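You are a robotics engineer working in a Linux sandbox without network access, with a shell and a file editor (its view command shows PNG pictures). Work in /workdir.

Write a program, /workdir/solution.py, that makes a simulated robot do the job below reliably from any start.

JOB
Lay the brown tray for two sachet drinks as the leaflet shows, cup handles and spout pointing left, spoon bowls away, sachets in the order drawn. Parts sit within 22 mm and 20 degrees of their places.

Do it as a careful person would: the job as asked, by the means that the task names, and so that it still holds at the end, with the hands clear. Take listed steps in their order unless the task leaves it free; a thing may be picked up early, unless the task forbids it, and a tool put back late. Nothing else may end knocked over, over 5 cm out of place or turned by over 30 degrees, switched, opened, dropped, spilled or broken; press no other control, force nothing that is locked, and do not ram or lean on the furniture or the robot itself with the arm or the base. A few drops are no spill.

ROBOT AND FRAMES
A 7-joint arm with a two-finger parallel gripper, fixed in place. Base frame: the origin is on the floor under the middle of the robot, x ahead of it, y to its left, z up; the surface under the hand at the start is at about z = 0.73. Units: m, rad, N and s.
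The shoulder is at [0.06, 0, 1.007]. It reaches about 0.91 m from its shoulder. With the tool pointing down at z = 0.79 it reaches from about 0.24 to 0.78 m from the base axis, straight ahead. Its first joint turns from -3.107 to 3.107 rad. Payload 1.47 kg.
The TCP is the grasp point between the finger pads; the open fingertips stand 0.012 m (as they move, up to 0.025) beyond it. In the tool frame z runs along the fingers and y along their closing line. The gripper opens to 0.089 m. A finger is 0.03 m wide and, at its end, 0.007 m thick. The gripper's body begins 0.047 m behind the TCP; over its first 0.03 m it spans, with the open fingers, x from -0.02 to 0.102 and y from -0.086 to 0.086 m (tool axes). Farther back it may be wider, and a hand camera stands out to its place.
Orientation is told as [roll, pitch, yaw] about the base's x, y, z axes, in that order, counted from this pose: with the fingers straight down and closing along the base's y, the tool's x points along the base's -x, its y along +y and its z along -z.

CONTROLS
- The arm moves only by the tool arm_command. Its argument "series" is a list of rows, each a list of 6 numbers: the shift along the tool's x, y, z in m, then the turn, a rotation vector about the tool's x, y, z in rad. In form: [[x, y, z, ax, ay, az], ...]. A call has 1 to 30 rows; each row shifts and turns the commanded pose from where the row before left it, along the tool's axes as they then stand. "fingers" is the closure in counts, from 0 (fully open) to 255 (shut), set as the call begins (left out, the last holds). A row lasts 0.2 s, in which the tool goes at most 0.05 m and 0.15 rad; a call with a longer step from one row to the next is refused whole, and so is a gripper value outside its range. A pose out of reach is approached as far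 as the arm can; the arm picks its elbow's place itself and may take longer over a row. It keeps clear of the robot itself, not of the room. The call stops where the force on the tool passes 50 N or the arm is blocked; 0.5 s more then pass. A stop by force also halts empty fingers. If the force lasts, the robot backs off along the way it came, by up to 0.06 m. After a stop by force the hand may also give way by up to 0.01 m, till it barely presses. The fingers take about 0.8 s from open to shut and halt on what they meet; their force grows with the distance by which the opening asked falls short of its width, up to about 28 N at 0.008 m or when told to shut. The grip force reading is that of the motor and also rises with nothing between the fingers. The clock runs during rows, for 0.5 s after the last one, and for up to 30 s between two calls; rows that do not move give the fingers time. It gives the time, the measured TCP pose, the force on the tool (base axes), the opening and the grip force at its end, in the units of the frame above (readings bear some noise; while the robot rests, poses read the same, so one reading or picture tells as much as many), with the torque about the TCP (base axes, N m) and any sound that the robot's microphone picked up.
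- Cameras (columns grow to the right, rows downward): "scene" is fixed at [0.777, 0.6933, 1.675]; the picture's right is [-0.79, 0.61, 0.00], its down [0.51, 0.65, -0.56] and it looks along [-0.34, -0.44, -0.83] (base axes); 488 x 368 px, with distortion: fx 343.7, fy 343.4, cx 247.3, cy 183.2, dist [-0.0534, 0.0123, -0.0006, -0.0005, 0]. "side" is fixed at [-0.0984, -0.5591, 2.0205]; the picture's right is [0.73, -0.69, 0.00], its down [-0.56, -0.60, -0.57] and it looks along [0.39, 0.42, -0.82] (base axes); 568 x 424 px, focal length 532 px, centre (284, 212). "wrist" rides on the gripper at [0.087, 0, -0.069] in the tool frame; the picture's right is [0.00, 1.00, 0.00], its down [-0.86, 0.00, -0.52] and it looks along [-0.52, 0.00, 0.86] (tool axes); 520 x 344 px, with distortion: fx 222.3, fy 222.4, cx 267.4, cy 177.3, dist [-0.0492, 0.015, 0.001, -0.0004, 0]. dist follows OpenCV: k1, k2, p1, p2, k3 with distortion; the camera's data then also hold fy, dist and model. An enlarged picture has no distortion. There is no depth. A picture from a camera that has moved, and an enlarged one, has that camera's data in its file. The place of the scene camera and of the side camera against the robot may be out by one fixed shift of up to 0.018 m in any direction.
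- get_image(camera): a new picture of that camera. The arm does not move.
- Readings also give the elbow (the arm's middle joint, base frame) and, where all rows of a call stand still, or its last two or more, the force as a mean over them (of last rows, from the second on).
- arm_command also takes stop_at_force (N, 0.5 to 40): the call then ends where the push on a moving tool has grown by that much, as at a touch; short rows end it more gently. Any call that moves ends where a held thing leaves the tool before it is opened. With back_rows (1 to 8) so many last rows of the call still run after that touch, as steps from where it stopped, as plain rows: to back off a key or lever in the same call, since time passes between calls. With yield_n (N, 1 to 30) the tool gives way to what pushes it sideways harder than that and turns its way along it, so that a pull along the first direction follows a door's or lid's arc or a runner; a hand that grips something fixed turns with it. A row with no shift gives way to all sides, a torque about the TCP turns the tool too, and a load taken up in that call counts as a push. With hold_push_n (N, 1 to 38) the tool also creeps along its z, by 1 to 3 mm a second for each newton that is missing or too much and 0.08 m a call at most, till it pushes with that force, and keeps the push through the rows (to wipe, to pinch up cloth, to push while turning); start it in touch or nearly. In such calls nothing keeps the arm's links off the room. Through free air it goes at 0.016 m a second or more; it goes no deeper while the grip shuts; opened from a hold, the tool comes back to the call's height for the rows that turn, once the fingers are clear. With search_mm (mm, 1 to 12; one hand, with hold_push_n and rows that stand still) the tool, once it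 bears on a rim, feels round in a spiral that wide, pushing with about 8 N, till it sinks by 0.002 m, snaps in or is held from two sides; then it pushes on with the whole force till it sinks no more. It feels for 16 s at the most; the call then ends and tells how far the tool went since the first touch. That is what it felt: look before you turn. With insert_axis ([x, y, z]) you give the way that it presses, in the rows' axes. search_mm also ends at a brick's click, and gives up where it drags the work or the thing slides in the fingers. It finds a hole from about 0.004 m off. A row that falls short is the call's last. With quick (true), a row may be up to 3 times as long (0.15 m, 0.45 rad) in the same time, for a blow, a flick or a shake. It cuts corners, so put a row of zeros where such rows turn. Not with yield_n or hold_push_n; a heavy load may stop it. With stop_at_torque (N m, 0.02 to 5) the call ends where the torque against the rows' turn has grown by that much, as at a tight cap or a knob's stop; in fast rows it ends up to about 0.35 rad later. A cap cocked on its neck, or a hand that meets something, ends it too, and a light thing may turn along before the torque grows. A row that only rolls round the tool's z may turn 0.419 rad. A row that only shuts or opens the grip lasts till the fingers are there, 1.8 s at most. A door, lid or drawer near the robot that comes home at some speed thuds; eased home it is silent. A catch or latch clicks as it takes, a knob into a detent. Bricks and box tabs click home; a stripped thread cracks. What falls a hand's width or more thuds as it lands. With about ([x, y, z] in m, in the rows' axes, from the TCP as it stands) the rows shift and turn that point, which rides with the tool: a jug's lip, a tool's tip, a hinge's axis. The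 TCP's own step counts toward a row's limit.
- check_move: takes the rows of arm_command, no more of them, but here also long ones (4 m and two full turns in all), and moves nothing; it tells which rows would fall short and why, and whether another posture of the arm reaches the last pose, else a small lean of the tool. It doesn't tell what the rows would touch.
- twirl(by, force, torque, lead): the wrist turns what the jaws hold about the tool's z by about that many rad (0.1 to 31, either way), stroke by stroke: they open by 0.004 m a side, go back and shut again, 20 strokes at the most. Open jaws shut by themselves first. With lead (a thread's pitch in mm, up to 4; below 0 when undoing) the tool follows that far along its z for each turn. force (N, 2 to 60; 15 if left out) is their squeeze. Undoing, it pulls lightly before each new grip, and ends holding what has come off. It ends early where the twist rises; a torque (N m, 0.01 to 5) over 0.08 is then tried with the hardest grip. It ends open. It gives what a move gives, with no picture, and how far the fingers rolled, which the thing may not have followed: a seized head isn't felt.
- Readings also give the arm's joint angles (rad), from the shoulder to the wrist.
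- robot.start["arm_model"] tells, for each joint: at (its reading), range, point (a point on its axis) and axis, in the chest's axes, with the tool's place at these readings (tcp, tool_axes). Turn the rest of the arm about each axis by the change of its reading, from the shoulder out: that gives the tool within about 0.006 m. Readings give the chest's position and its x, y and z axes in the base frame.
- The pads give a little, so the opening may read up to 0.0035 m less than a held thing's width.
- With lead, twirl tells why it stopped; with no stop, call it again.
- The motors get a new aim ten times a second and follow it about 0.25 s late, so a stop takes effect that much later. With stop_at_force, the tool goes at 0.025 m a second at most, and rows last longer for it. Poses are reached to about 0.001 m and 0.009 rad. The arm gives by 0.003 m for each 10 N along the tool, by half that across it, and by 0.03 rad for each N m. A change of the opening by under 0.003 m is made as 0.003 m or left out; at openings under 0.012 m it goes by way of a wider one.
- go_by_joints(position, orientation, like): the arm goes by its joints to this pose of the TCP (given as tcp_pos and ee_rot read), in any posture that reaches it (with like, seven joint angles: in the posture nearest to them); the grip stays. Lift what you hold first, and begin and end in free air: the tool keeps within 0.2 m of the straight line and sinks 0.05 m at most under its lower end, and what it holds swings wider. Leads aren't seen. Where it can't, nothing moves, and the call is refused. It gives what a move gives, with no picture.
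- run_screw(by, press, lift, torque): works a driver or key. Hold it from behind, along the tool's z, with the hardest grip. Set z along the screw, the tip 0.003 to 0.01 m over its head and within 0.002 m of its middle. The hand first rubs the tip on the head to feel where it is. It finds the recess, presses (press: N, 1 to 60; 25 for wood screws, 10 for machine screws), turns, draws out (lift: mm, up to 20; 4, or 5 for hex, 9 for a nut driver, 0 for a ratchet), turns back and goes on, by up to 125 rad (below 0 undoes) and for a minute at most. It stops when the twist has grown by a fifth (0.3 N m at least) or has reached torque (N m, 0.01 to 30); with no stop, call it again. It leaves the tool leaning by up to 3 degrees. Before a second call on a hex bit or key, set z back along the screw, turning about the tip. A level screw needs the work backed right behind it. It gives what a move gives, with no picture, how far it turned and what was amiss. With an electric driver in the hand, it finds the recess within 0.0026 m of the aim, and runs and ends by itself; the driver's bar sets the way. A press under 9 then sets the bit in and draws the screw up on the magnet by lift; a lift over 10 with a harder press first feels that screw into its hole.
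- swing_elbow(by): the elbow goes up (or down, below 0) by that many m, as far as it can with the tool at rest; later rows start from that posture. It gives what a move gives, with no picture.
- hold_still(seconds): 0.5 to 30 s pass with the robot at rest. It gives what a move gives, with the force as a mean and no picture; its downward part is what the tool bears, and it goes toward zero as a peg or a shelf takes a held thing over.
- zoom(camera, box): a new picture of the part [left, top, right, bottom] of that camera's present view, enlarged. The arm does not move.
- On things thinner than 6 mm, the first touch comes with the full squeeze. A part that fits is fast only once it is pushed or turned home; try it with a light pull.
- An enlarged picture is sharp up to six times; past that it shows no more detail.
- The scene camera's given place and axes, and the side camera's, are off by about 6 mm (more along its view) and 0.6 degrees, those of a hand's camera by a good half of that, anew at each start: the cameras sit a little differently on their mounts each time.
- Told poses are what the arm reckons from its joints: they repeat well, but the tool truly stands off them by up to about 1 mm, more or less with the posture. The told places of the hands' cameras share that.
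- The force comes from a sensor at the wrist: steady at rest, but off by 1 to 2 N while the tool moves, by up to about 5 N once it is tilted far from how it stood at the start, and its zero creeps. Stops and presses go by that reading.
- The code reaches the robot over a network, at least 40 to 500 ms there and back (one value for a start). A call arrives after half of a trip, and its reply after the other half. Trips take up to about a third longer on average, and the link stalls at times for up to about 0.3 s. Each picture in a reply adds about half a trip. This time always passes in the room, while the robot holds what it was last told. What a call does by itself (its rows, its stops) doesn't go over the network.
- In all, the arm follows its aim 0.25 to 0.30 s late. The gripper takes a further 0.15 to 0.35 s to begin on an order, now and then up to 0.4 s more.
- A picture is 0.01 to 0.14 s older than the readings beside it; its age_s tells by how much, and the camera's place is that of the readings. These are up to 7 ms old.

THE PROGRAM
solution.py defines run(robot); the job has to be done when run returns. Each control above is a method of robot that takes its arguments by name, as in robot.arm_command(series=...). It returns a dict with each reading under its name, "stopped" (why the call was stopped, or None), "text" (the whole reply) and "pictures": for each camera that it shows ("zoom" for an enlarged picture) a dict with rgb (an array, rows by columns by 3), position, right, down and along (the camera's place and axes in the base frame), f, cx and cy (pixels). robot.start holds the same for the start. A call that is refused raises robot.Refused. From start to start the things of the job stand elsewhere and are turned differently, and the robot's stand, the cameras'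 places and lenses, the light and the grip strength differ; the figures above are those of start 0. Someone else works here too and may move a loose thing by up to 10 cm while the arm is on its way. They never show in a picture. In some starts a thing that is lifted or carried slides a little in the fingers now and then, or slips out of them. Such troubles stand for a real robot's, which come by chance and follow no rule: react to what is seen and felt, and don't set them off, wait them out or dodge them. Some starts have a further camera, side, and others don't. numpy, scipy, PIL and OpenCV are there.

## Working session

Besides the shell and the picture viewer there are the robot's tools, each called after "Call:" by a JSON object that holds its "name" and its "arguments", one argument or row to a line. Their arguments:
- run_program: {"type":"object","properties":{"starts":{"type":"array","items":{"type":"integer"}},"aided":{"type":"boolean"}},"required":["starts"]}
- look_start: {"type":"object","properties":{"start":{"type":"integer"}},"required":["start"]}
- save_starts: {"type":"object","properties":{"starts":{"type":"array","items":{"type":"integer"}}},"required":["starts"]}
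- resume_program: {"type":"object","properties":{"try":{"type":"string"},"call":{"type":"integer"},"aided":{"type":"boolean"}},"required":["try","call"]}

Start 0 reads:
t: 0.0
tcp_pos: [0.4518, 0.1438, 1.0484]
ee_rot: [-0.001, 0.002, 0.0]
wrist_force: [0.0, 0.0, 0.0]
wrist_torque: [0.0, 0.0, 0.0]
width: 0.0888
gripper_force: 0.0
joint angles: [1.66, -0.518, -1.049, 2.004, -0.449, 1.433, -2.4]
elbow: [0.1161, -0.118, 1.2739]
chest position: [-0.0001, -0.0001, 1.0071]
chest axes: [[1.0, 0.0004, 0.0], [-0.0004, 1.0, 0.0], [0.0, 0.0, 1.0]]
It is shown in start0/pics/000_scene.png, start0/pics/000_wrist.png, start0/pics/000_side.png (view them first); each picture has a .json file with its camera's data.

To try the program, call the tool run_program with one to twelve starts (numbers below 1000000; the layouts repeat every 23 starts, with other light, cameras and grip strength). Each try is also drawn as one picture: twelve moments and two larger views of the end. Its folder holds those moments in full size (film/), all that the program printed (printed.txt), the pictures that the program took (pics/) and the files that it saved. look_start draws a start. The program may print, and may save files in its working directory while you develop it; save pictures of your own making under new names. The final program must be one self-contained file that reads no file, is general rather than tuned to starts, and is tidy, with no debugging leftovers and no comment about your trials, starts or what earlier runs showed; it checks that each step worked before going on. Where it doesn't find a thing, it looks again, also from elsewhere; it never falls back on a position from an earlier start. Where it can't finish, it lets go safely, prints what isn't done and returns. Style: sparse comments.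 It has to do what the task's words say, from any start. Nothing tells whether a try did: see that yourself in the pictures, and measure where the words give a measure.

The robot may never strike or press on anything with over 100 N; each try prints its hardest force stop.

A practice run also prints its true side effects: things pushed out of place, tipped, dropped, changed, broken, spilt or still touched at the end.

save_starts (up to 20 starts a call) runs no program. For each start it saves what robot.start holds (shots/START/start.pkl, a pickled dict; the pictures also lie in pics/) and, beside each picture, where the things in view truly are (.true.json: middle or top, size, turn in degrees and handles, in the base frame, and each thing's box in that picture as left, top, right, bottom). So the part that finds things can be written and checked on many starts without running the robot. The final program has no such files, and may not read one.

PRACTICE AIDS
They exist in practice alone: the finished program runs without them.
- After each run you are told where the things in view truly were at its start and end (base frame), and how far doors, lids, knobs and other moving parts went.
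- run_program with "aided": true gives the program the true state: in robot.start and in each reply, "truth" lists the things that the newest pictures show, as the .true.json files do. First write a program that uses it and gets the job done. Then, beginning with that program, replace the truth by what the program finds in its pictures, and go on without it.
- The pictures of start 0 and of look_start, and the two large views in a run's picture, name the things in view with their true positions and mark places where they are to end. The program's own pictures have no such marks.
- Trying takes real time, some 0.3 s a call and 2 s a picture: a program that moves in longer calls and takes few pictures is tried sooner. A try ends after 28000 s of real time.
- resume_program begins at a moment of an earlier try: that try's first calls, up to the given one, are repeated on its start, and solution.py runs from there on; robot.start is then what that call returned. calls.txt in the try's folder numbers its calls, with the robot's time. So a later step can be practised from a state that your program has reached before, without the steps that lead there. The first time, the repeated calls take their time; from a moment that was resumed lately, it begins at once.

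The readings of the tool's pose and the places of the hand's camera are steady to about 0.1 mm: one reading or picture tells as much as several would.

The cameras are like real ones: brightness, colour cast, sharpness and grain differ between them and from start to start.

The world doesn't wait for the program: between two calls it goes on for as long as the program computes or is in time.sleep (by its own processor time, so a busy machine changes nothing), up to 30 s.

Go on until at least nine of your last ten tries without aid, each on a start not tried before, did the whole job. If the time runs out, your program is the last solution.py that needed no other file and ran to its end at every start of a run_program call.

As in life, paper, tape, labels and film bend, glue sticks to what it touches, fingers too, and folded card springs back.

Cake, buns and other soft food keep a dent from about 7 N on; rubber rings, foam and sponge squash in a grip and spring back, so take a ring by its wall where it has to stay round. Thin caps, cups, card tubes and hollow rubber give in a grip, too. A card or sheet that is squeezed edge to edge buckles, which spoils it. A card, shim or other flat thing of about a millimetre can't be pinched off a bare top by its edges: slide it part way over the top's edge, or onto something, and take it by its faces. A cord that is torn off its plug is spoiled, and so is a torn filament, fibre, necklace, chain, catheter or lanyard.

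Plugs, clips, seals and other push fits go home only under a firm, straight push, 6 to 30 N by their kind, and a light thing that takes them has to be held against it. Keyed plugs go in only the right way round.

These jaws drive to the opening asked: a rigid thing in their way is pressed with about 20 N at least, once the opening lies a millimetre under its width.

```bash
cd /workdir; ls -laR . | head -50; for f in start0/pics/*.json; do echo $f; cat $f; echo; done; nproc; python3 -V
```

```text
.:
total 16
drwxr-xr-x  4 agent agent 4096 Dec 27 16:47 .
drwxr-xr-x 22 root  root  4096 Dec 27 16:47 ..
drwxr-xr-x  2 agent agent 4096 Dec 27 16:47 pics
drwxr-xr-x  3 agent agent 4096 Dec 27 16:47 start0

./pics:
total 8
drwxr-xr-x 2 agent agent 4096 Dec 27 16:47 .
drwxr-xr-x 4 agent agent 4096 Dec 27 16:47 ..

./start0:
total 12
drwxr-xr-x 3 agent agent 4096 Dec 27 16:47 .
drwxr-xr-x 4 agent agent 4096 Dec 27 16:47 ..
drwxr-xr-x 2 agent agent 4096 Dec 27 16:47 pics

./start0/pics:
total 912
drwxr-xr-x 2 agent agent   4096 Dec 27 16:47 .
drwxr-xr-x 3 agent agent   4096 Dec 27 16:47 ..
-rw-r--r-- 1 agent agent    275 Jan  1  1970 000_scene.json
-rw-r--r-- 1 agent agent 289302 Jan  1  1970 000_scene.png
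-rw-r--r-- 1 agent agent    198 Jan  1  1970 000_side.json
-rw-r--r-- 1 agent agent 386361 Jan  1  1970 000_side.png
-rw-r--r-- 1 agent agent    273 Jan  1  1970 000_wrist.json
-rw-r--r-- 1 agent agent 231475 Jan  1  1970 000_wrist.png
start0/pics/000_scene.json
{"position": [0.777, 0.6933, 1.675], "right": [-0.7896, 0.6136, 0.0], "down": [0.5085, 0.6543, -0.5598], "along": [-0.3435, -0.442, -0.8286], "f": 343.7, "cx": 247.3, "cy": 183.2, "fy": 343.4, "dist": [-0.0534, 0.0123, -0.0006, -0.0005, 0], "model": "radial", "age_s": 0.095}
start0/pics/000_side.json
{"position": [-0.0984, -0.5591, 2.0205], "right": [0.7262, -0.6874, 0.0], "down": [-0.5637, -0.5955, -0.5723], "along": [0.3934, 0.4156, -0.82], "f": 531.5, "cx": 284.0, "cy": 212.0, "age_s": 0.103}
start0/pics/000_wrist.json
{"position": [0.3656, 0.1445, 1.1183], "right": [0.0003, 1.0, -0.0019], "down": [0.8574, 0.0007, 0.5146], "along": [0.5146, -0.0018, -0.8574], "f": 222.3, "cx": 267.4, "cy": 177.3, "fy": 222.4, "dist": [-0.0492, 0.015, 0.001, -0.0004, 0], "model": "radial", "age_s": 0.039}
2
Python 3.13.15
```

View /workdir/start0/pics/000_scene.png

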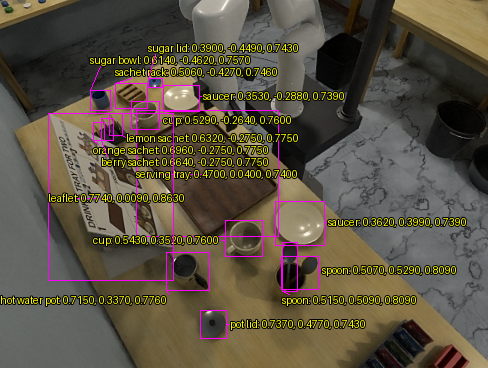

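View /workdir/start0/pics/000_wrist.png

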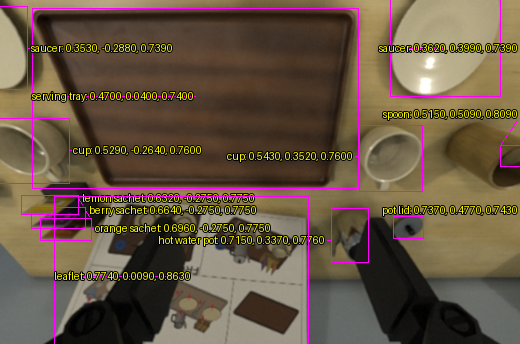

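View /workdir/start0/pics/000_side.png

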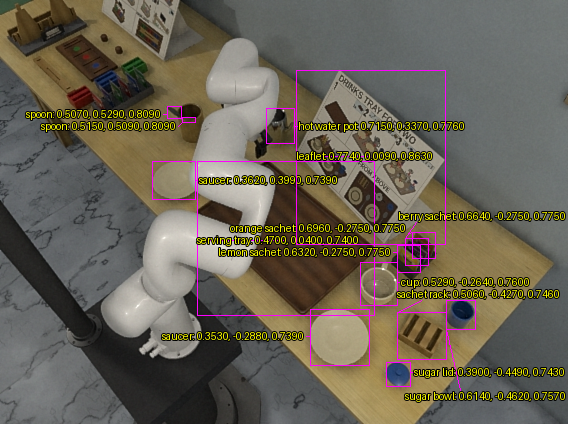

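Call:
{"name": "save_starts", "arguments": {
  "starts": [0,1,2,3,4,5,6,7,8,9,10,11]
}}

```text
shots/0: start.pkl, pics/000_scene.true.json, pics/000_wrist.true.json, pics/000_side.true.json
shots/1: start.pkl, pics/000_scene.true.json, pics/000_wrist.true.json, pics/000_side.true.json
shots/2: start.pkl, pics/000_scene.true.json, pics/000_wrist.true.json, pics/000_side.true.json
shots/3: start.pkl, pics/000_scene.true.json, pics/000_wrist.true.json, pics/000_side.true.json
shots/4: start.pkl, pics/000_scene.true.json, pics/000_wrist.true.json, pics/000_side.true.json
shots/5: start.pkl, pics/000_scene.true.json, pics/000_wrist.true.json, pics/000_side.true.json
shots/6: start.pkl, pics/000_scene.true.json, pics/000_wrist.true.json, pics/000_side.true.json
shots/7: start.pkl, pics/000_scene.true.json, pics/000_wrist.true.json, pics/000_side.true.json
shots/8: start.pkl, pics/000_scene.true.json, pics/000_wrist.true.json, pics/000_side.true.json
shots/9: start.pkl, pics/000_scene.true.json, pics/000_wrist.true.json, pics/000_side.true.json
shots/10: start.pkl, pics/000_scene.true.json, pics/000_wrist.true.json, pics/000_side.true.json
shots/11: start.pkl, pics/000_scene.true.json, pics/000_wrist.true.json, pics/000_side.true.json
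```

```bash
cd /workdir; ls -R shots | head -40; for f in shots/0/pics/*.true.json; do echo $f; cat $f; echo; done; python3 -c "
import pickle
d=pickle.load(open('shots/0/start.pkl','rb'))
for k,v in d.items():
    if k!='pictures': print(k,v)
for k,v in d['pictures'].items(): print(k,{a:b for a,b in v.items() if a!='rgb'})
"; pip list 2>/dev/null
```

```text
shots:
0
1
10
11
2
3
4
5
6
7
8
9

shots/0:
pics
start.pkl

shots/0/pics:
000_scene.json
000_scene.png
000_scene.true.json
000_side.json
000_side.png
000_side.true.json
000_wrist.json
000_wrist.png
000_wrist.true.json

shots/1:
pics
start.pkl

shots/1/pics:
000_scene.json
000_scene.png
000_scene.true.json
000_side.json
000_side.png
000_side.true.json
shots/0/pics/000_scene.true.json
{"time_s": 0.0, "things": [{"name": "serving tray", "centre": [0.47, 0.04, 0.74], "size": [0.45, 0.29, 0.02], "yaw": -90.0, "tilt": 0, "foot_top_z": [0.73, 0.75], "box": [136, 110, 278, 236]}, {"name": "saucer", "centre": [0.362, 0.399, 0.739], "size": [0.147, 0.143, 0.018], "yaw": -95.0, "tilt": 0, "foot_top_z": [0.73, 0.748], "box": [275, 201, 324, 245]}, {"name": "cup", "centre": [0.543, 0.352, 0.76], "size": [0.121, 0.094, 0.06], "yaw": 5.0, "tilt": 0, "foot_top_z": [0.73, 0.79], "handles": [[0.599, 0.357, 0.772]], "box": [225, 220, 262, 256]}, {"name": "spoon", "centre": [0.515, 0.509, 0.809], "size": [0.176, 0.038, 0.014], "yaw": -130.0, "tilt": 49, "foot_top_z": [0.738, 0.881], "box": [282, 242, 297, 291]}, {"name": "saucer", "centre": [0.353, -0.288, 0.739], "size": [0.147, 0.143, 0.018], "yaw": -86.0, "tilt": 0, "foot_top_z": [0.73, 0.748], "box": [163, 85, 199, 111]}, {"name": "cup", "centre": [0.529, -0.264, 0.76], "size": [0.121, 0.094, 0.06], "yaw": 25.0, "tilt": 0, "foot_top_z": [0.73, 0.79], "handles": [[0.581, -0.24, 0.772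]], "box": [131, 101, 159, 129]}, {"name": "spoon", "centre": [0.507, 0.529, 0.809], "size": [0.176, 0.038, 0.014], "yaw": 167.0, "tilt": 122, "foot_top_z": [0.731, 0.888], "box": [281, 256, 318, 289]}, {"name": "sachet rack", "centre": [0.506, -0.427, 0.746], "size": [0.074, 0.092, 0.032], "yaw": -169.0, "tilt": 0, "foot_top_z": [0.73, 0.762], "box": [115, 83, 147, 108]}, {"name": "orange sachet", "centre": [0.696, -0.275, 0.775], "size": [0.065, 0.009, 0.082], "yaw": -90.0, "tilt": 2, "foot_top_z": [0.734, 0.816], "box": [93, 122, 104, 140]}, {"name": "lemon sachet", "centre": [0.632, -0.275, 0.775], "size": [0.065, 0.009, 0.082], "yaw": -90.0, "tilt": 2, "foot_top_z": [0.734, 0.816], "box": [109, 113, 122, 135]}, {"name": "berry sachet", "centre": [0.664, -0.275, 0.775], "size": [0.065, 0.009, 0.082], "yaw": -90.0, "tilt": 2, "foot_top_z": [0.734, 0.816], "box": [101, 118, 113, 140]}, {"name": "hot water pot", "centre": [0.715, 0.337, 0.776], "size": [0.138, 0.074, 0.092], "yaw": 107.0, "tilt": 0, "foot_top_z": [0.73, 0.822], "box": [166, 252, 209, 290]}, {"name": "pot lid", "centre": [0.737, 0.477, 0.743], "size": [0.068, 0.068, 0.027], "yaw": 37.0, "tilt": 0, "foot_top_z": [0.73, 0.757], "box": [200, 310, 226, 338]}, {"name": "sugar bowl", "centre": [0.614, -0.462, 0.757], "size": [0.058, 0.058, 0.055], "yaw": 21.0, "tilt": 0, "foot_top_z": [0.73, 0.785], "box": [90, 90, 110, 110]}, {"name": "sugar lid", "centre": [0.39, -0.449, 0.743], "size": [0.058, 0.058, 0.027], "yaw": 19.0, "tilt": 0, "foot_top_z": [0.73, 0.757], "box": [148, 78, 162, 87]}, {"name": "leaflet", "centre": [0.774, 0.009, 0.863], "size": [0.42, 0.193, 0.265], "yaw": -98.0, "tilt": 0, "foot_top_z": [0.73, 0.995], "box": [48, 113, 173, 280]}]}
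shots/0/pics/000_side.true.json
{"time_s": 0.0, "things": [{"name": "serving tray", "centre": [0.47, 0.04, 0.74], "size": [0.45, 0.29, 0.02], "yaw": -90.0, "tilt": 0, "foot_top_z": [0.73, 0.75], "box": [197, 161, 374, 315]}, {"name": "saucer", "centre": [0.362, 0.399, 0.739], "size": [0.147, 0.143, 0.018], "yaw": -95.0, "tilt": 0, "foot_top_z": [0.73, 0.748], "box": [152, 161, 195, 199]}, {"name": "cup", "centre": [0.543, 0.352, 0.76], "size": [0.121, 0.094, 0.06], "yaw": 5.0, "tilt": 0, "foot_top_z": [0.73, 0.79], "handles": [[0.599, 0.357, 0.772]]}, {"name": "spoon", "centre": [0.515, 0.509, 0.809], "size": [0.176, 0.038, 0.014], "yaw": -130.0, "tilt": 49, "foot_top_z": [0.738, 0.881], "box": [182, 117, 195, 122]}, {"name": "saucer", "centre": [0.353, -0.288, 0.739], "size": [0.147, 0.143, 0.018], "yaw": -86.0, "tilt": 0, "foot_top_z": [0.73, 0.748], "box": [310, 309, 369, 365]}, {"name": "cup", "centre": [0.529, -0.264, 0.76], "size": [0.121, 0.094, 0.06], "yaw": 25.0, "tilt": 0, "foot_top_z": [0.73, 0.79], "handles": [[0.581, -0.24, 0.772]], "box": [360, 262, 397, 305]}, {"name": "spoon", "centre": [0.507, 0.529, 0.809], "size": [0.176, 0.038, 0.014], "yaw": 167.0, "tilt": 122, "foot_top_z": [0.731, 0.888], "box": [167, 106, 181, 118]}, {"name": "sachet rack", "centre": [0.506, -0.427, 0.746], "size": [0.074, 0.092, 0.032], "yaw": -169.0, "tilt": 0, "foot_top_z": [0.73, 0.762], "box": [397, 312, 446, 359]}, {"name": "orange sachet", "centre": [0.696, -0.275, 0.775], "size": [0.065, 0.009, 0.082], "yaw": -90.0, "tilt": 2, "foot_top_z": [0.734, 0.816], "box": [412, 232, 435, 258]}, {"name": "lemon sachet", "centre": [0.632, -0.275, 0.775], "size": [0.065, 0.009, 0.082], "yaw": -90.0, "tilt": 2, "foot_top_z": [0.734, 0.816], "box": [397, 245, 420, 272]}, {"name": "berry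 sachet", "centre": [0.664, -0.275, 0.775], "size": [0.065, 0.009, 0.082], "yaw": -90.0, "tilt": 2, "foot_top_z": [0.734, 0.816], "box": [405, 238, 428, 265]}, {"name": "hot water pot", "centre": [0.715, 0.337, 0.776], "size": [0.138, 0.074, 0.092], "yaw": 107.0, "tilt": 0, "foot_top_z": [0.73, 0.822], "box": [266, 108, 294, 143]}, {"name": "pot lid", "centre": [0.737, 0.477, 0.743], "size": [0.068, 0.068, 0.027], "yaw": 37.0, "tilt": 0, "foot_top_z": [0.73, 0.757]}, {"name": "sugar bowl", "centre": [0.614, -0.462, 0.757], "size": [0.058, 0.058, 0.055], "yaw": 21.0, "tilt": 0, "foot_top_z": [0.73, 0.785], "box": [446, 300, 475, 329]}, {"name": "sugar lid", "centre": [0.39, -0.449, 0.743], "size": [0.058, 0.058, 0.027], "yaw": 19.0, "tilt": 0, "foot_top_z": [0.73, 0.757], "box": [386, 362, 410, 386]}, {"name": "leaflet", "centre": [0.774, 0.009, 0.863], "size": [0.42, 0.193, 0.265], "yaw": -98.0, "tilt": 0, "foot_top_z": [0.73, 0.995], "box": [296, 70, 445, 244]}]}
shots/0/pics/000_wrist.true.json
{"time_s": 0.0, "things": [{"name": "serving tray", "centre": [0.47, 0.04, 0.74], "size": [0.45, 0.29, 0.02], "yaw": -90.0, "tilt": 0, "foot_top_z": [0.73, 0.75], "box": [32, 8, 358, 188]}, {"name": "saucer", "centre": [0.362, 0.399, 0.739], "size": [0.147, 0.143, 0.018], "yaw": -95.0, "tilt": 0, "foot_top_z": [0.73, 0.748], "box": [390, -2, 500, 96]}, {"name": "cup", "centre": [0.543, 0.352, 0.76], "size": [0.121, 0.094, 0.06], "yaw": 5.0, "tilt": 0, "foot_top_z": [0.73, 0.79], "handles": [[0.599, 0.357, 0.772]], "box": [359, 125, 422, 191]}, {"name": "spoon", "centre": [0.515, 0.509, 0.809], "size": [0.176, 0.038, 0.014], "yaw": -130.0, "tilt": 49, "foot_top_z": [0.738, 0.881], "box": [500, 145, 535, 166]}, {"name": "saucer", "centre": [0.353, -0.288, 0.739], "size": [0.147, 0.143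, 0.018], "yaw": -86.0, "tilt": 0, "foot_top_z": [0.73, 0.748], "box": [-2, 6, 27, 89]}, {"name": "cup", "centre": [0.529, -0.264, 0.76], "size": [0.121, 0.094, 0.06], "yaw": 25.0, "tilt": 0, "foot_top_z": [0.73, 0.79], "handles": [[0.581, -0.24, 0.772]], "box": [-1, 118, 69, 183]}, {"name": "spoon", "centre": [0.507, 0.529, 0.809], "size": [0.176, 0.038, 0.014], "yaw": 167.0, "tilt": 122, "foot_top_z": [0.731, 0.888]}, {"name": "sachet rack", "centre": [0.506, -0.427, 0.746], "size": [0.074, 0.092, 0.032], "yaw": -169.0, "tilt": 0, "foot_top_z": [0.73, 0.762]}, {"name": "orange sachet", "centre": [0.696, -0.275, 0.775], "size": [0.065, 0.009, 0.082], "yaw": -90.0, "tilt": 2, "foot_top_z": [0.734, 0.816], "box": [40, 218, 91, 240]}, {"name": "lemon sachet", "centre": [0.632, -0.275, 0.775], "size": [0.065, 0.009, 0.082], "yaw": -90.0, "tilt": 2, "foot_top_z": [0.734, 0.816], "box": [21, 195, 78, 214]}, {"name": "berry sachet", "centre": [0.664, -0.275, 0.775], "size": [0.065, 0.009, 0.082], "yaw": -90.0, "tilt": 2, "foot_top_z": [0.734, 0.816], "box": [31, 207, 85, 228]}, {"name": "hot water pot", "centre": [0.715, 0.337, 0.776], "size": [0.138, 0.074, 0.092], "yaw": 107.0, "tilt": 0, "foot_top_z": [0.73, 0.822], "box": [331, 208, 368, 262]}, {"name": "pot lid", "centre": [0.737, 0.477, 0.743], "size": [0.068, 0.068, 0.027], "yaw": 37.0, "tilt": 0, "foot_top_z": [0.73, 0.757], "box": [393, 216, 423, 238]}, {"name": "sugar bowl", "centre": [0.614, -0.462, 0.757], "size": [0.058, 0.058, 0.055], "yaw": 21.0, "tilt": 0, "foot_top_z": [0.73, 0.785]}, {"name": "sugar lid", "centre": [0.39, -0.449, 0.743], "size": [0.058, 0.058, 0.027], "yaw": 19.0, "tilt": 0, "foot_top_z": [0.73, 0.757]}, {"name": "leaflet", "centre": [0.774, 0.009, 0.863], "size": [0.42, 0.193, 0.265], "yaw":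 -98.0, "tilt": 0, "foot_top_z": [0.73, 0.995], "box": [54, 196, 308, 359]}]}
stopped None
text t: 0.0
tcp_pos: [0.4518, 0.1438, 1.0484]
ee_rot: [-0.001, 0.002, 0.0]
wrist_force: [0.0, 0.0, 0.0]
wrist_torque: [0.0, 0.0, 0.0]
width: 0.0888
gripper_force: 0.0
joint angles: [1.66, -0.518, -1.049, 2.004, -0.449, 1.433, -2.4]
elbow: [0.1161, -0.118, 1.2739]
chest position: [-0.0001, -0.0001, 1.0071]
chest axes: [[1.0, 0.0004, 0.0], [-0.0004, 1.0, 0.0], [0.0, 0.0, 1.0]]
t 0.0
tcp_pos [0.4518, 0.1438, 1.0484]
ee_rot [-0.001, 0.002, 0.0]
wrist_force [0.0, 0.0, 0.0]
wrist_torque [0.0, 0.0, 0.0]
width 0.0888
gripper_force 0.0
joint angles [1.66, -0.518, -1.049, 2.004, -0.449, 1.433, -2.4]
elbow [0.1161, -0.118, 1.2739]
chest position [-0.0001, -0.0001, 1.0071]
chest axes [[1.0, 0.0004, 0.0], [-0.0004, 1.0, 0.0], [0.0, 0.0, 1.0]]
arm_model {'at': [1.65998, -0.51871, -1.04929, 2.00381, -0.44872, 1.43274, -2.40018], 'range': [[-3.05433, 3.05433], [-2.02458, 2.05949], [-3.05433, 3.05433], [-0.05236, 3.15905], [-3.05433, 3.05433], [-1.65806, 3.10669], [-3.05433, 3.05433]], 'point': [[0.06, 0.0, 0.0], [0.06, 0.0, 0.0], [0.0729, -0.1447, 0.2545], [0.1163, -0.118, 0.2674], [0.3964, 0.0927, 0.2885], [0.3964, 0.0927, 0.2885], [0.4522, 0.1439, 0.1913]], 'axis': [[0.0, 0.0, 1.0], [-0.996, -0.089, 0.0], [0.0441, -0.4938, 0.8685], [-0.5632, 0.7057, 0.4299], [0.7305, 0.6684, -0.1402], [-0.675, 0.7378, 0.0003], [-0.0021, -0.0015, -1.0]], 'slides': [False, False, False, False, False, False, False], 'tcp': [0.4519, 0.1436, 0.0415], 'tool_axes': [[-1.0, 0.0005, 0.0021], [0.0005, 1.0, -0.0015], [-0.0021, -0.0015, -1.0]]}
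scene {'position': array([0.777 , 0.6933, 1.675 ]), 'right': array([-0.7896,  0.6136,  0.    ]), 'down': array([ 0.5085,  0.6543, -0.5598]), 'along': array([-0.3435, -0.442 , -0.8286]), 'f': 343.7, 'cx': 247.3, 'cy': 183.2, 'fy': 343.4, 'dist': array([-0.0534,  0.0123, -0.0006, -0.0005,  0.    ]), 'model': 'radial', 'age_s': 0.095}
wrist {'position': array([0.3656, 0.1445, 1.1183]), 'right': array([ 3.0e-04,  1.0e+00, -1.9e-03]), 'down': array([8.574e-01, 7.000e-04, 5.146e-01]), 'along': array([ 0.5146, -0.0018, -0.8574]), 'f': 222.3, 'cx': 267.4, 'cy': 177.3, 'fy': 222.4, 'dist': array([-0.0492,  0.015 ,  0.001 , -0.0004,  0.    ]), 'model': 'radial', 'age_s': 0.039}
side {'position': array([-0.0984, -0.5591,  2.0205]), 'right': array([ 0.7262, -0.6874,  0.    ]), 'down': array([-0.5637, -0.5955, -0.5723]), 'along': array([ 0.3934,  0.4156, -0.82  ]), 'f': 531.5, 'cx': 284.0, 'cy': 212.0, 'age_s': 0.103}
```

```bash
cd /workdir; python3 -c "
import pickle, numpy as np, cv2
ims=[];ims2=[]
for s in range(12):
    d=pickle.load(open(f'shots/{s}/start.pkl','rb'))
    print(s,d['tcp_pos'],d['ee_rot'],d['chest position'],{k:(v['rgb'].shape,v['position'],v['f']) for k,v in d['pictures'].items()})
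    ims.append(cv2.resize(d['pictures']['scene']['rgb'],(488,368)))
    ims2.append(cv2.resize(d['pictures']['side']['rgb'],(568,424)) if 'side' in d['pictures'] else np.zeros((424,568,3),np.uint8))
m=np.vstack([np.hstack(ims[i*4:i*4+4]) for i in range(3)])
cv2.imwrite('pics/m_scene.png',m[:,:,::-1])
m=np.vstack([np.hstack(ims2[i*3:i*3+3]) for i in range(4)])
cv2.imwrite('pics/m_side.png',m[:,:,::-1])
"; python3 -c "import numpy,scipy,cv2,PIL;print(numpy.__version__,scipy.__version__,cv2.__version__)"; python3 -c "import matplotlib"; python3 -c "import torch"; python3 -c "import sklearn"; which gcc; free -g
```

```text
0 [0.4518, 0.1438, 1.0484] [-0.001, 0.002, 0.0] [-0.0001, -0.0001, 1.0071] {'scene': ((368, 488, 3), array([0.777 , 0.6933, 1.675 ]), 343.7), 'wrist': ((344, 520, 3), array([0.3656, 0.1445, 1.1183]), 222.3), 'side': ((424, 568, 3), array([-0.0984, -0.5591,  2.0205]), 531.5)}
1 [0.2493, 0.4314, 1.0785] [0.0, 0.0, 0.002] [0.0001, 0.0001, 1.0071] {'scene': ((368, 488, 3), array([-0.1002, -0.5026,  1.6402]), 331.4), 'wrist': ((344, 520, 3), array([0.1634, 0.4316, 1.1481]), 222.3), 'side': ((424, 568, 3), array([0.1259, 0.9775, 1.8793]), 502.8)}
2 [0.3057, 0.4097, 1.0312] [0.0, 0.0, 0.0] [0.0, -0.0, 1.007] {'scene': ((368, 488, 3), array([ 0.1024, -0.5642,  1.6248]), 303.4), 'wrist': ((344, 520, 3), array([0.2196, 0.4097, 1.1007]), 222.3), 'side': ((424, 568, 3), array([-0.005 ,  1.3551,  2.1352]), 582.5)}
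3 [0.44, -0.1608, 1.0526] [0.0, 0.0, 0.0] [0.0001, 0.0, 1.007] {'scene': ((368, 488, 3), array([0.1501, 0.7464, 1.5509]), 310.6), 'wrist': ((344, 520, 3), array([ 0.3537, -0.1614,  1.122 ]), 222.3), 'side': ((424, 568, 3), array([-0.0264, -0.7011,  1.5516]), 451.6)}
4 [0.4443, 0.0943, 1.0561] [0.0, 0.0, 0.0] [0.0001, 0.0, 1.007] {'scene': ((368, 488, 3), array([-0.0784,  1.1043,  1.604 ]), 450.4), 'wrist': ((344, 520, 3), array([0.3568, 0.0939, 1.1257]), 222.3), 'side': ((424, 568, 3), array([-0.4173,  1.8196,  2.0321]), 582.5)}
5 [0.2446, 0.32, 1.0454] [-0.004, -0.002, 0.005] [-0.0, 0.0, 1.007] {'scene': ((368, 488, 3), array([-0.0485, -0.5608,  1.6181]), 322.0), 'wrist': ((344, 520, 3), array([0.1586, 0.319 , 1.1151]), 222.3), 'side': ((424, 568, 3), array([0.1068, 0.3795, 1.7486]), 401.3)}
6 [0.3944, 0.2417, 1.086] [0.0, 0.0, 0.0] [-0.0001, 0.0001, 1.007] {'scene': ((368, 488, 3), array([ 0.5204, -0.6508,  1.6455]), 290.8), 'wrist': ((344, 520, 3), array([0.3096, 0.2412, 1.1522]), 222.3), 'side': ((424, 568, 3), array([0.1291, 0.047 , 1.8936]), 473.5)}
7 [0.3738, 0.0756, 1.0783] [0.0, 0.0, 0.0] [0.0001, -0.0, 1.007] {'scene': ((368, 488, 3), array([-0.4055, -0.8679,  2.2058]), 471.9), 'wrist': ((344, 520, 3), array([0.2873, 0.0762, 1.1477]), 222.3), 'side': ((424, 568, 3), array([0.6974, 0.6909, 1.664 ]), 483.4)}
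8 [0.4484, 0.0793, 1.0633] [0.002, -0.002, 0.002] [0.0, 0.0002, 1.0071] {'scene': ((368, 488, 3), array([0.0098, 0.7402, 1.528 ]), 326.9), 'wrist': ((344, 520, 3), array([0.3618, 0.0797, 1.1329]), 222.3), 'side': ((424, 568, 3), array([0.6467, 0.7388, 1.6862]), 422.8)}
9 [0.454, -0.1486, 1.0242] [0.0, 0.0, 0.0] [-0.0, -0.0001, 1.0069] {'scene': ((368, 488, 3), array([ 0.2637, -1.1075,  1.6694]), 409.5), 'wrist': ((344, 520, 3), array([ 0.3666, -0.1481,  1.0937]), 222.3), 'side': ((424, 568, 3), array([-0.072 ,  0.7585,  1.4791]), 462.8)}
10 [0.4147, 0.2051, 1.0694] [0.0, 0.0, 0.0] [0.0001, 0.0002, 1.0071] {'scene': ((368, 488, 3), array([0.2036, 0.878 , 1.4193]), 354.5), 'wrist': ((344, 520, 3), array([0.3287, 0.2054, 1.1389]), 222.3), 'side': ((424, 568, 3), array([ 0.7449, -0.8909,  1.421 ]), 392.3)}
11 [0.4214, -0.1932, 1.0348] [0.0, 0.0, 0.0] [0.0, 0.0001, 1.007] {'scene': ((368, 488, 3), array([0.6563, 0.6682, 1.6629]), 353.5), 'wrist': ((344, 520, 3), array([ 0.3349, -0.1938,  1.1046]), 222.3), 'side': ((424, 568, 3), array([ 0.3432, -0.6648,  1.7317]), 320.7)}
2.3.5 1.16.1 4.12.0
               total        used        free      shared  buff/cache   available
Mem:               3           0           3           0           0           3
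Swap:              0           0           0Traceback (most recent call last):
  File "<string>", line 1, in <module>
    import matplotlib
ModuleNotFoundError: No module named 'matplotlib'
Traceback (most recent call last):
  File "<string>", line 1, in <module>
    import torch
ModuleNotFoundError: No module named 'torch'
Traceback (most recent call last):
  File "<string>", line 1, in <module>
    import sklearn
ModuleNotFoundError: No module named 'sklearn'
which: no gcc in (/usr/local/sbin:/usr/local/bin:/usr/sbin:/usr/bin:/sbin:/bin)
```

View /workdir/pics/m_scene.png

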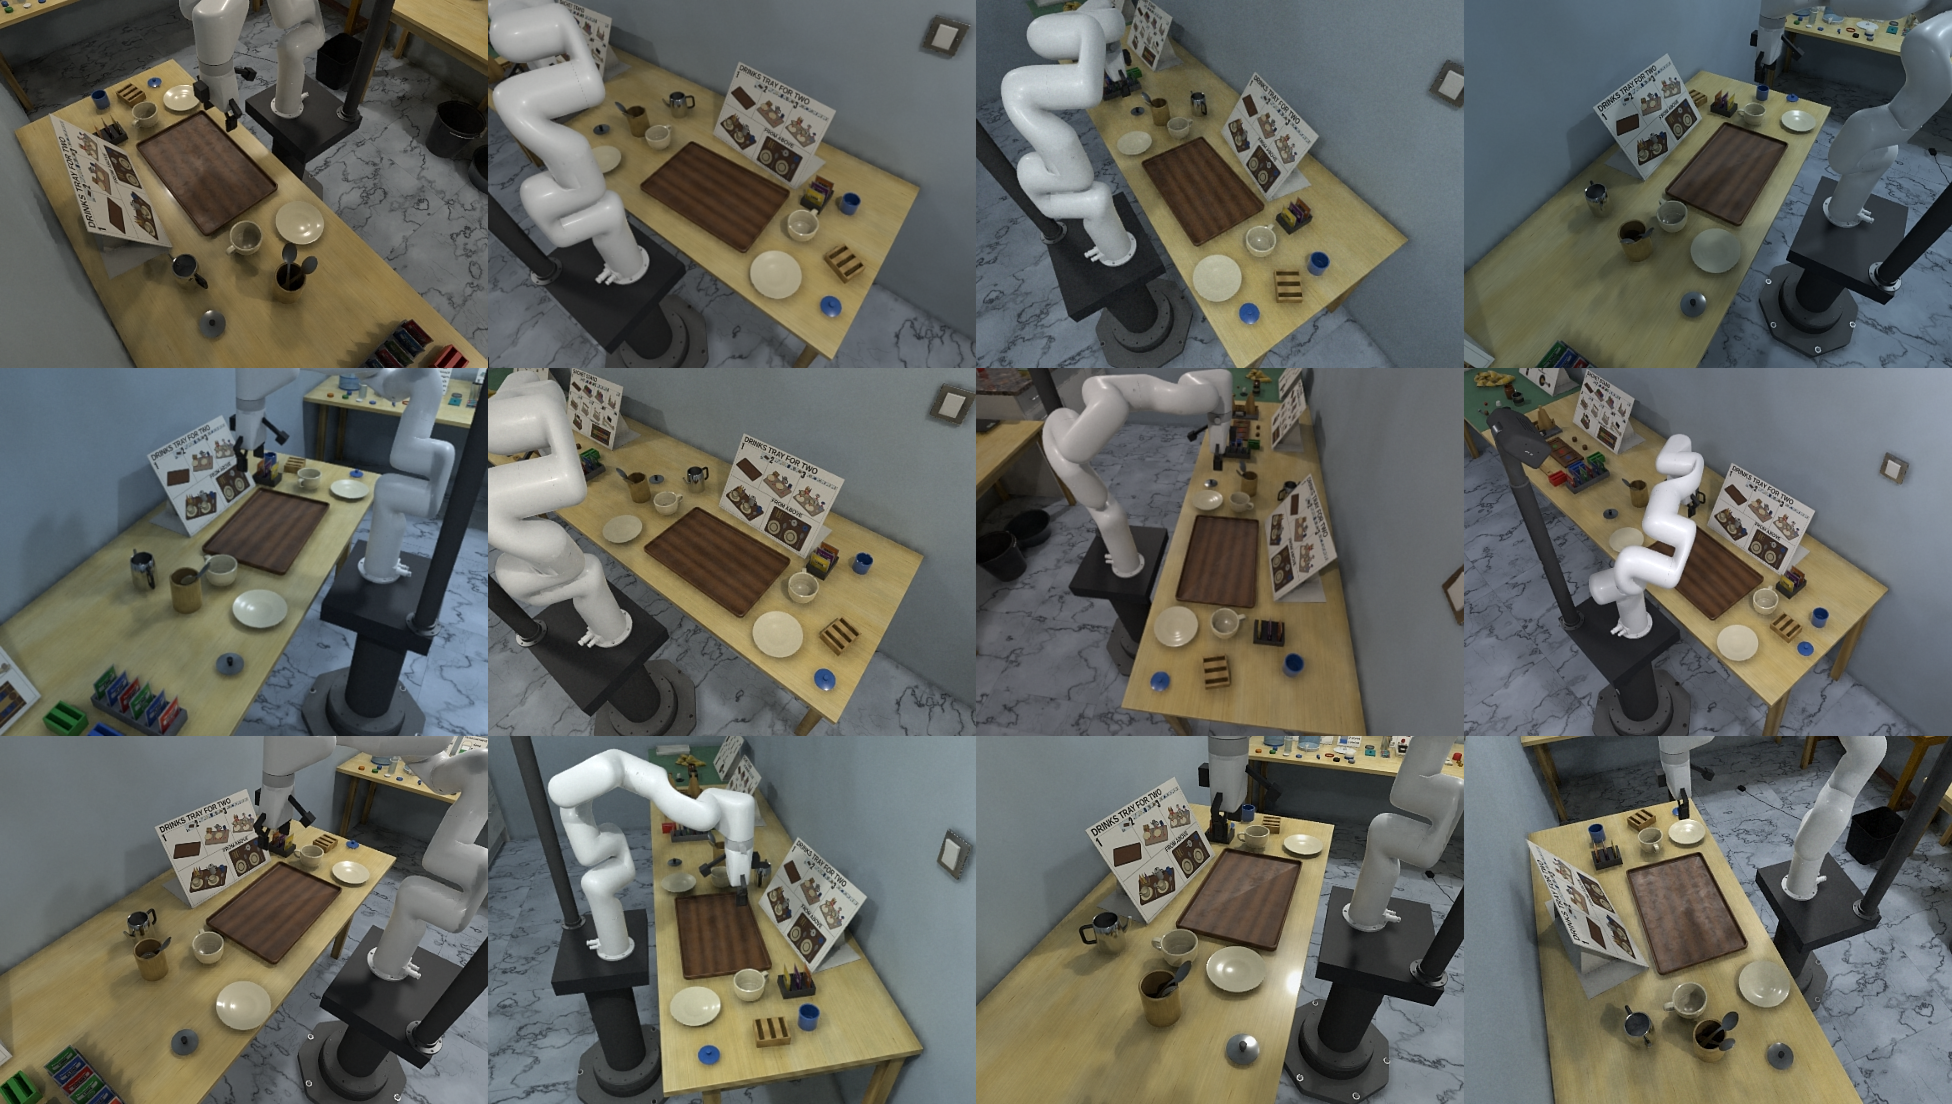

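View /workdir/pics/m_side.png

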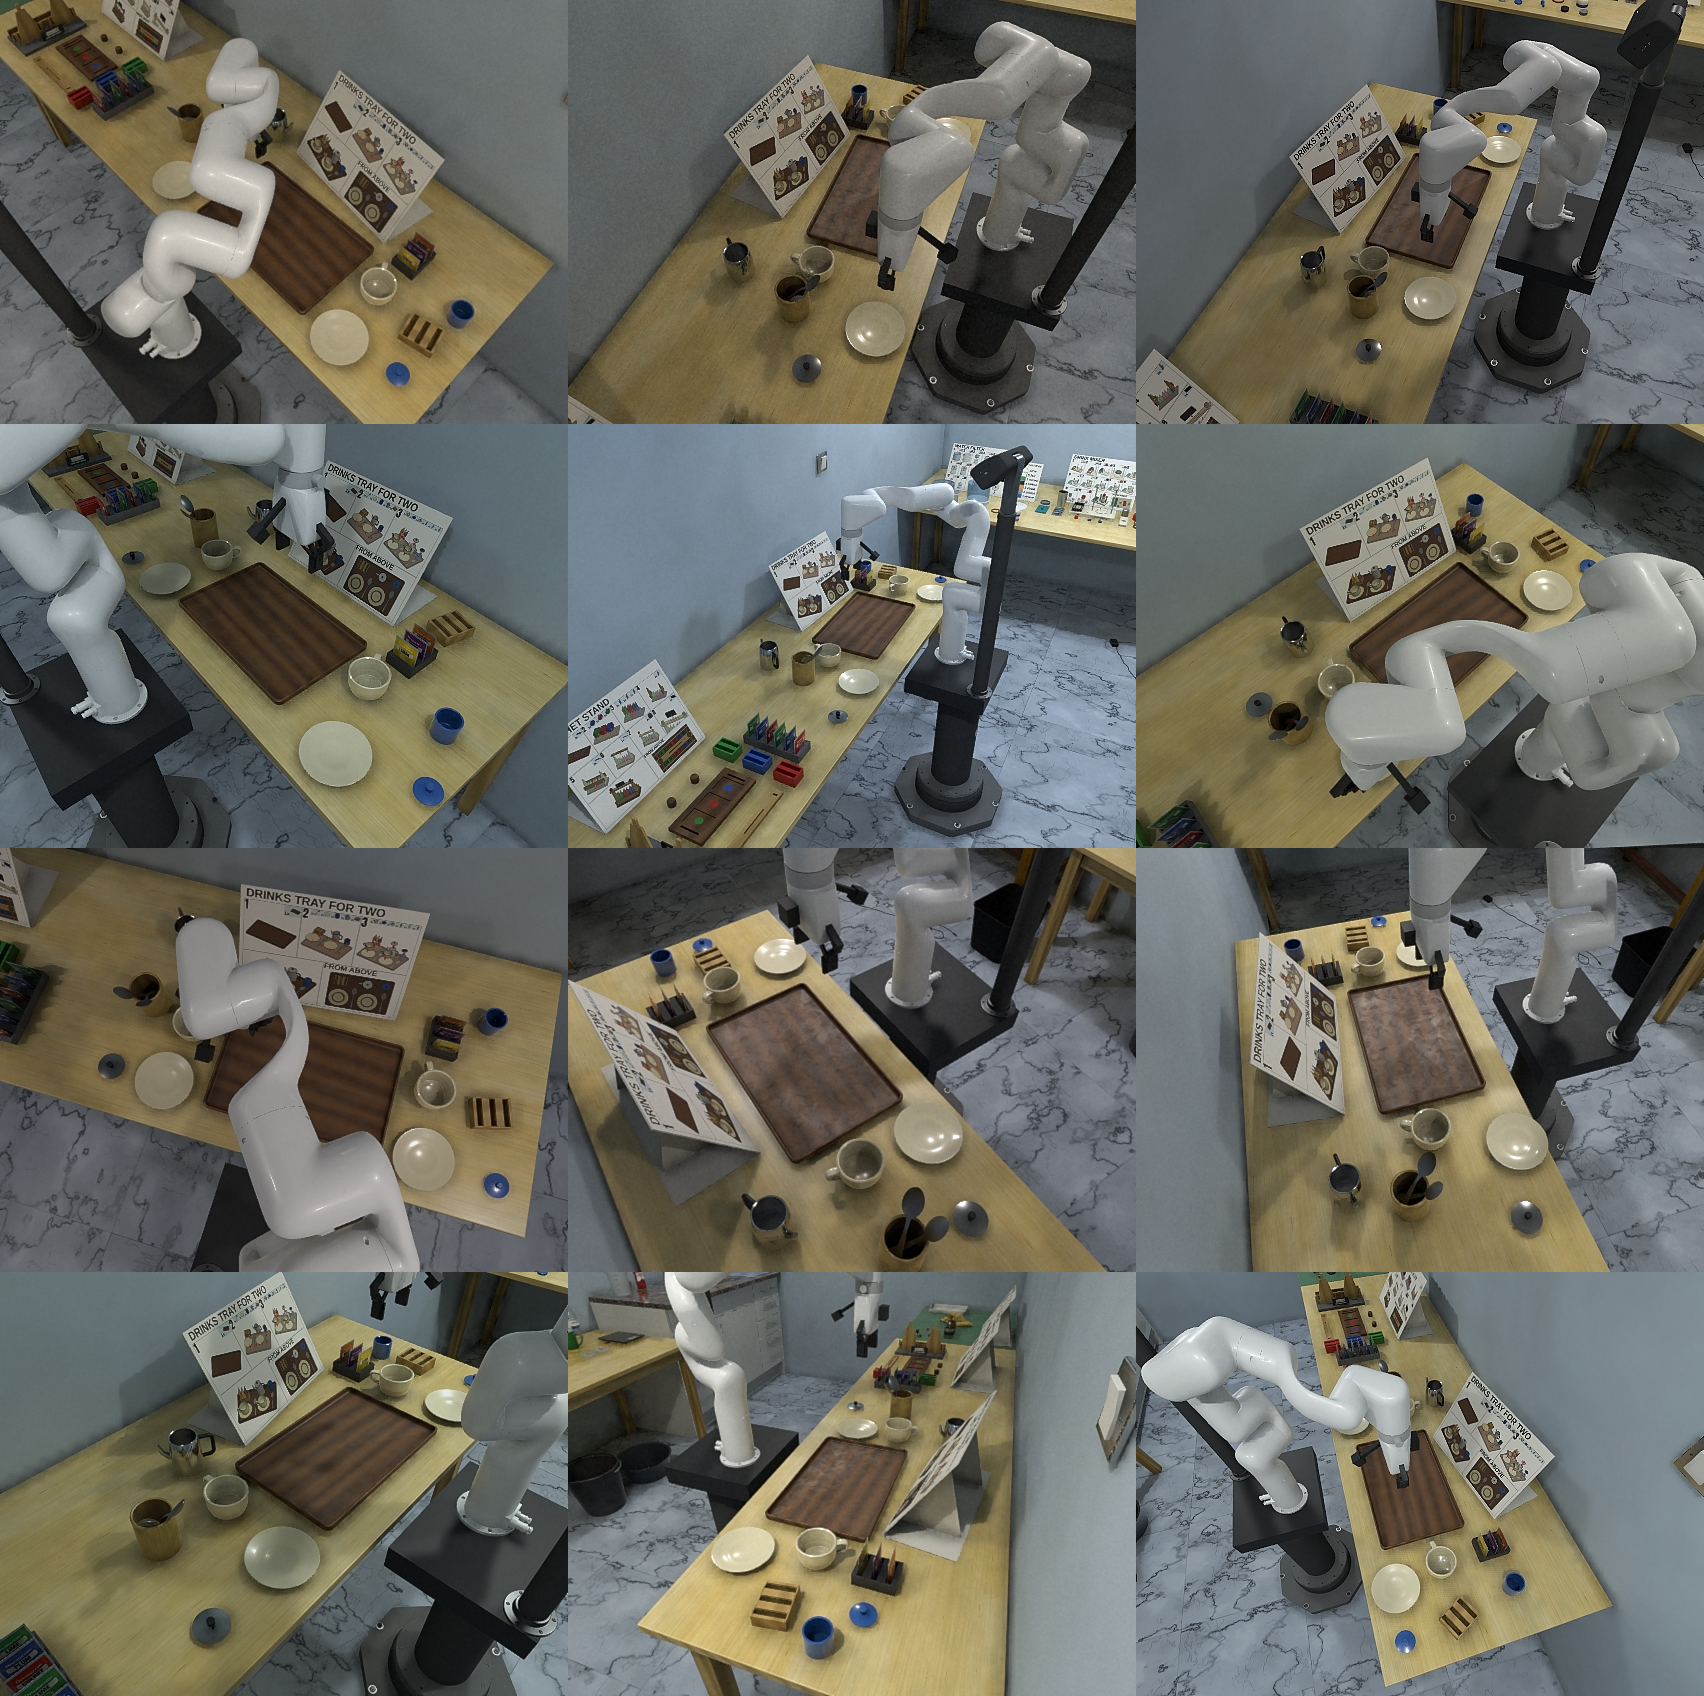

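Call:
{"name": "save_starts", "arguments": {
  "starts": [12,13,14,15,16,17,18,19,20,21,22]
}}

```text
shots/12: start.pkl, pics/000_scene.true.json, pics/000_wrist.true.json, pics/000_side.true.json
shots/13: start.pkl, pics/000_scene.true.json, pics/000_wrist.true.json, pics/000_side.true.json
shots/14: start.pkl, pics/000_scene.true.json, pics/000_wrist.true.json, pics/000_side.true.json
shots/15: start.pkl, pics/000_scene.true.json, pics/000_wrist.true.json, pics/000_side.true.json
shots/16: start.pkl, pics/000_scene.true.json, pics/000_wrist.true.json, pics/000_side.true.json
shots/17: start.pkl, pics/000_scene.true.json, pics/000_wrist.true.json, pics/000_side.true.json
shots/18: start.pkl, pics/000_scene.true.json, pics/000_wrist.true.json, pics/000_side.true.json
shots/19: start.pkl, pics/000_scene.true.json, pics/000_wrist.true.json, pics/000_side.true.json
shots/20: start.pkl, pics/000_scene.true.json, pics/000_wrist.true.json, pics/000_side.true.json
shots/21: start.pkl, pics/000_scene.true.json, pics/000_wrist.true.json, pics/000_side.true.json
shots/22: start.pkl, pics/000_scene.true.json, pics/000_wrist.true.json, pics/000_side.true.json
```

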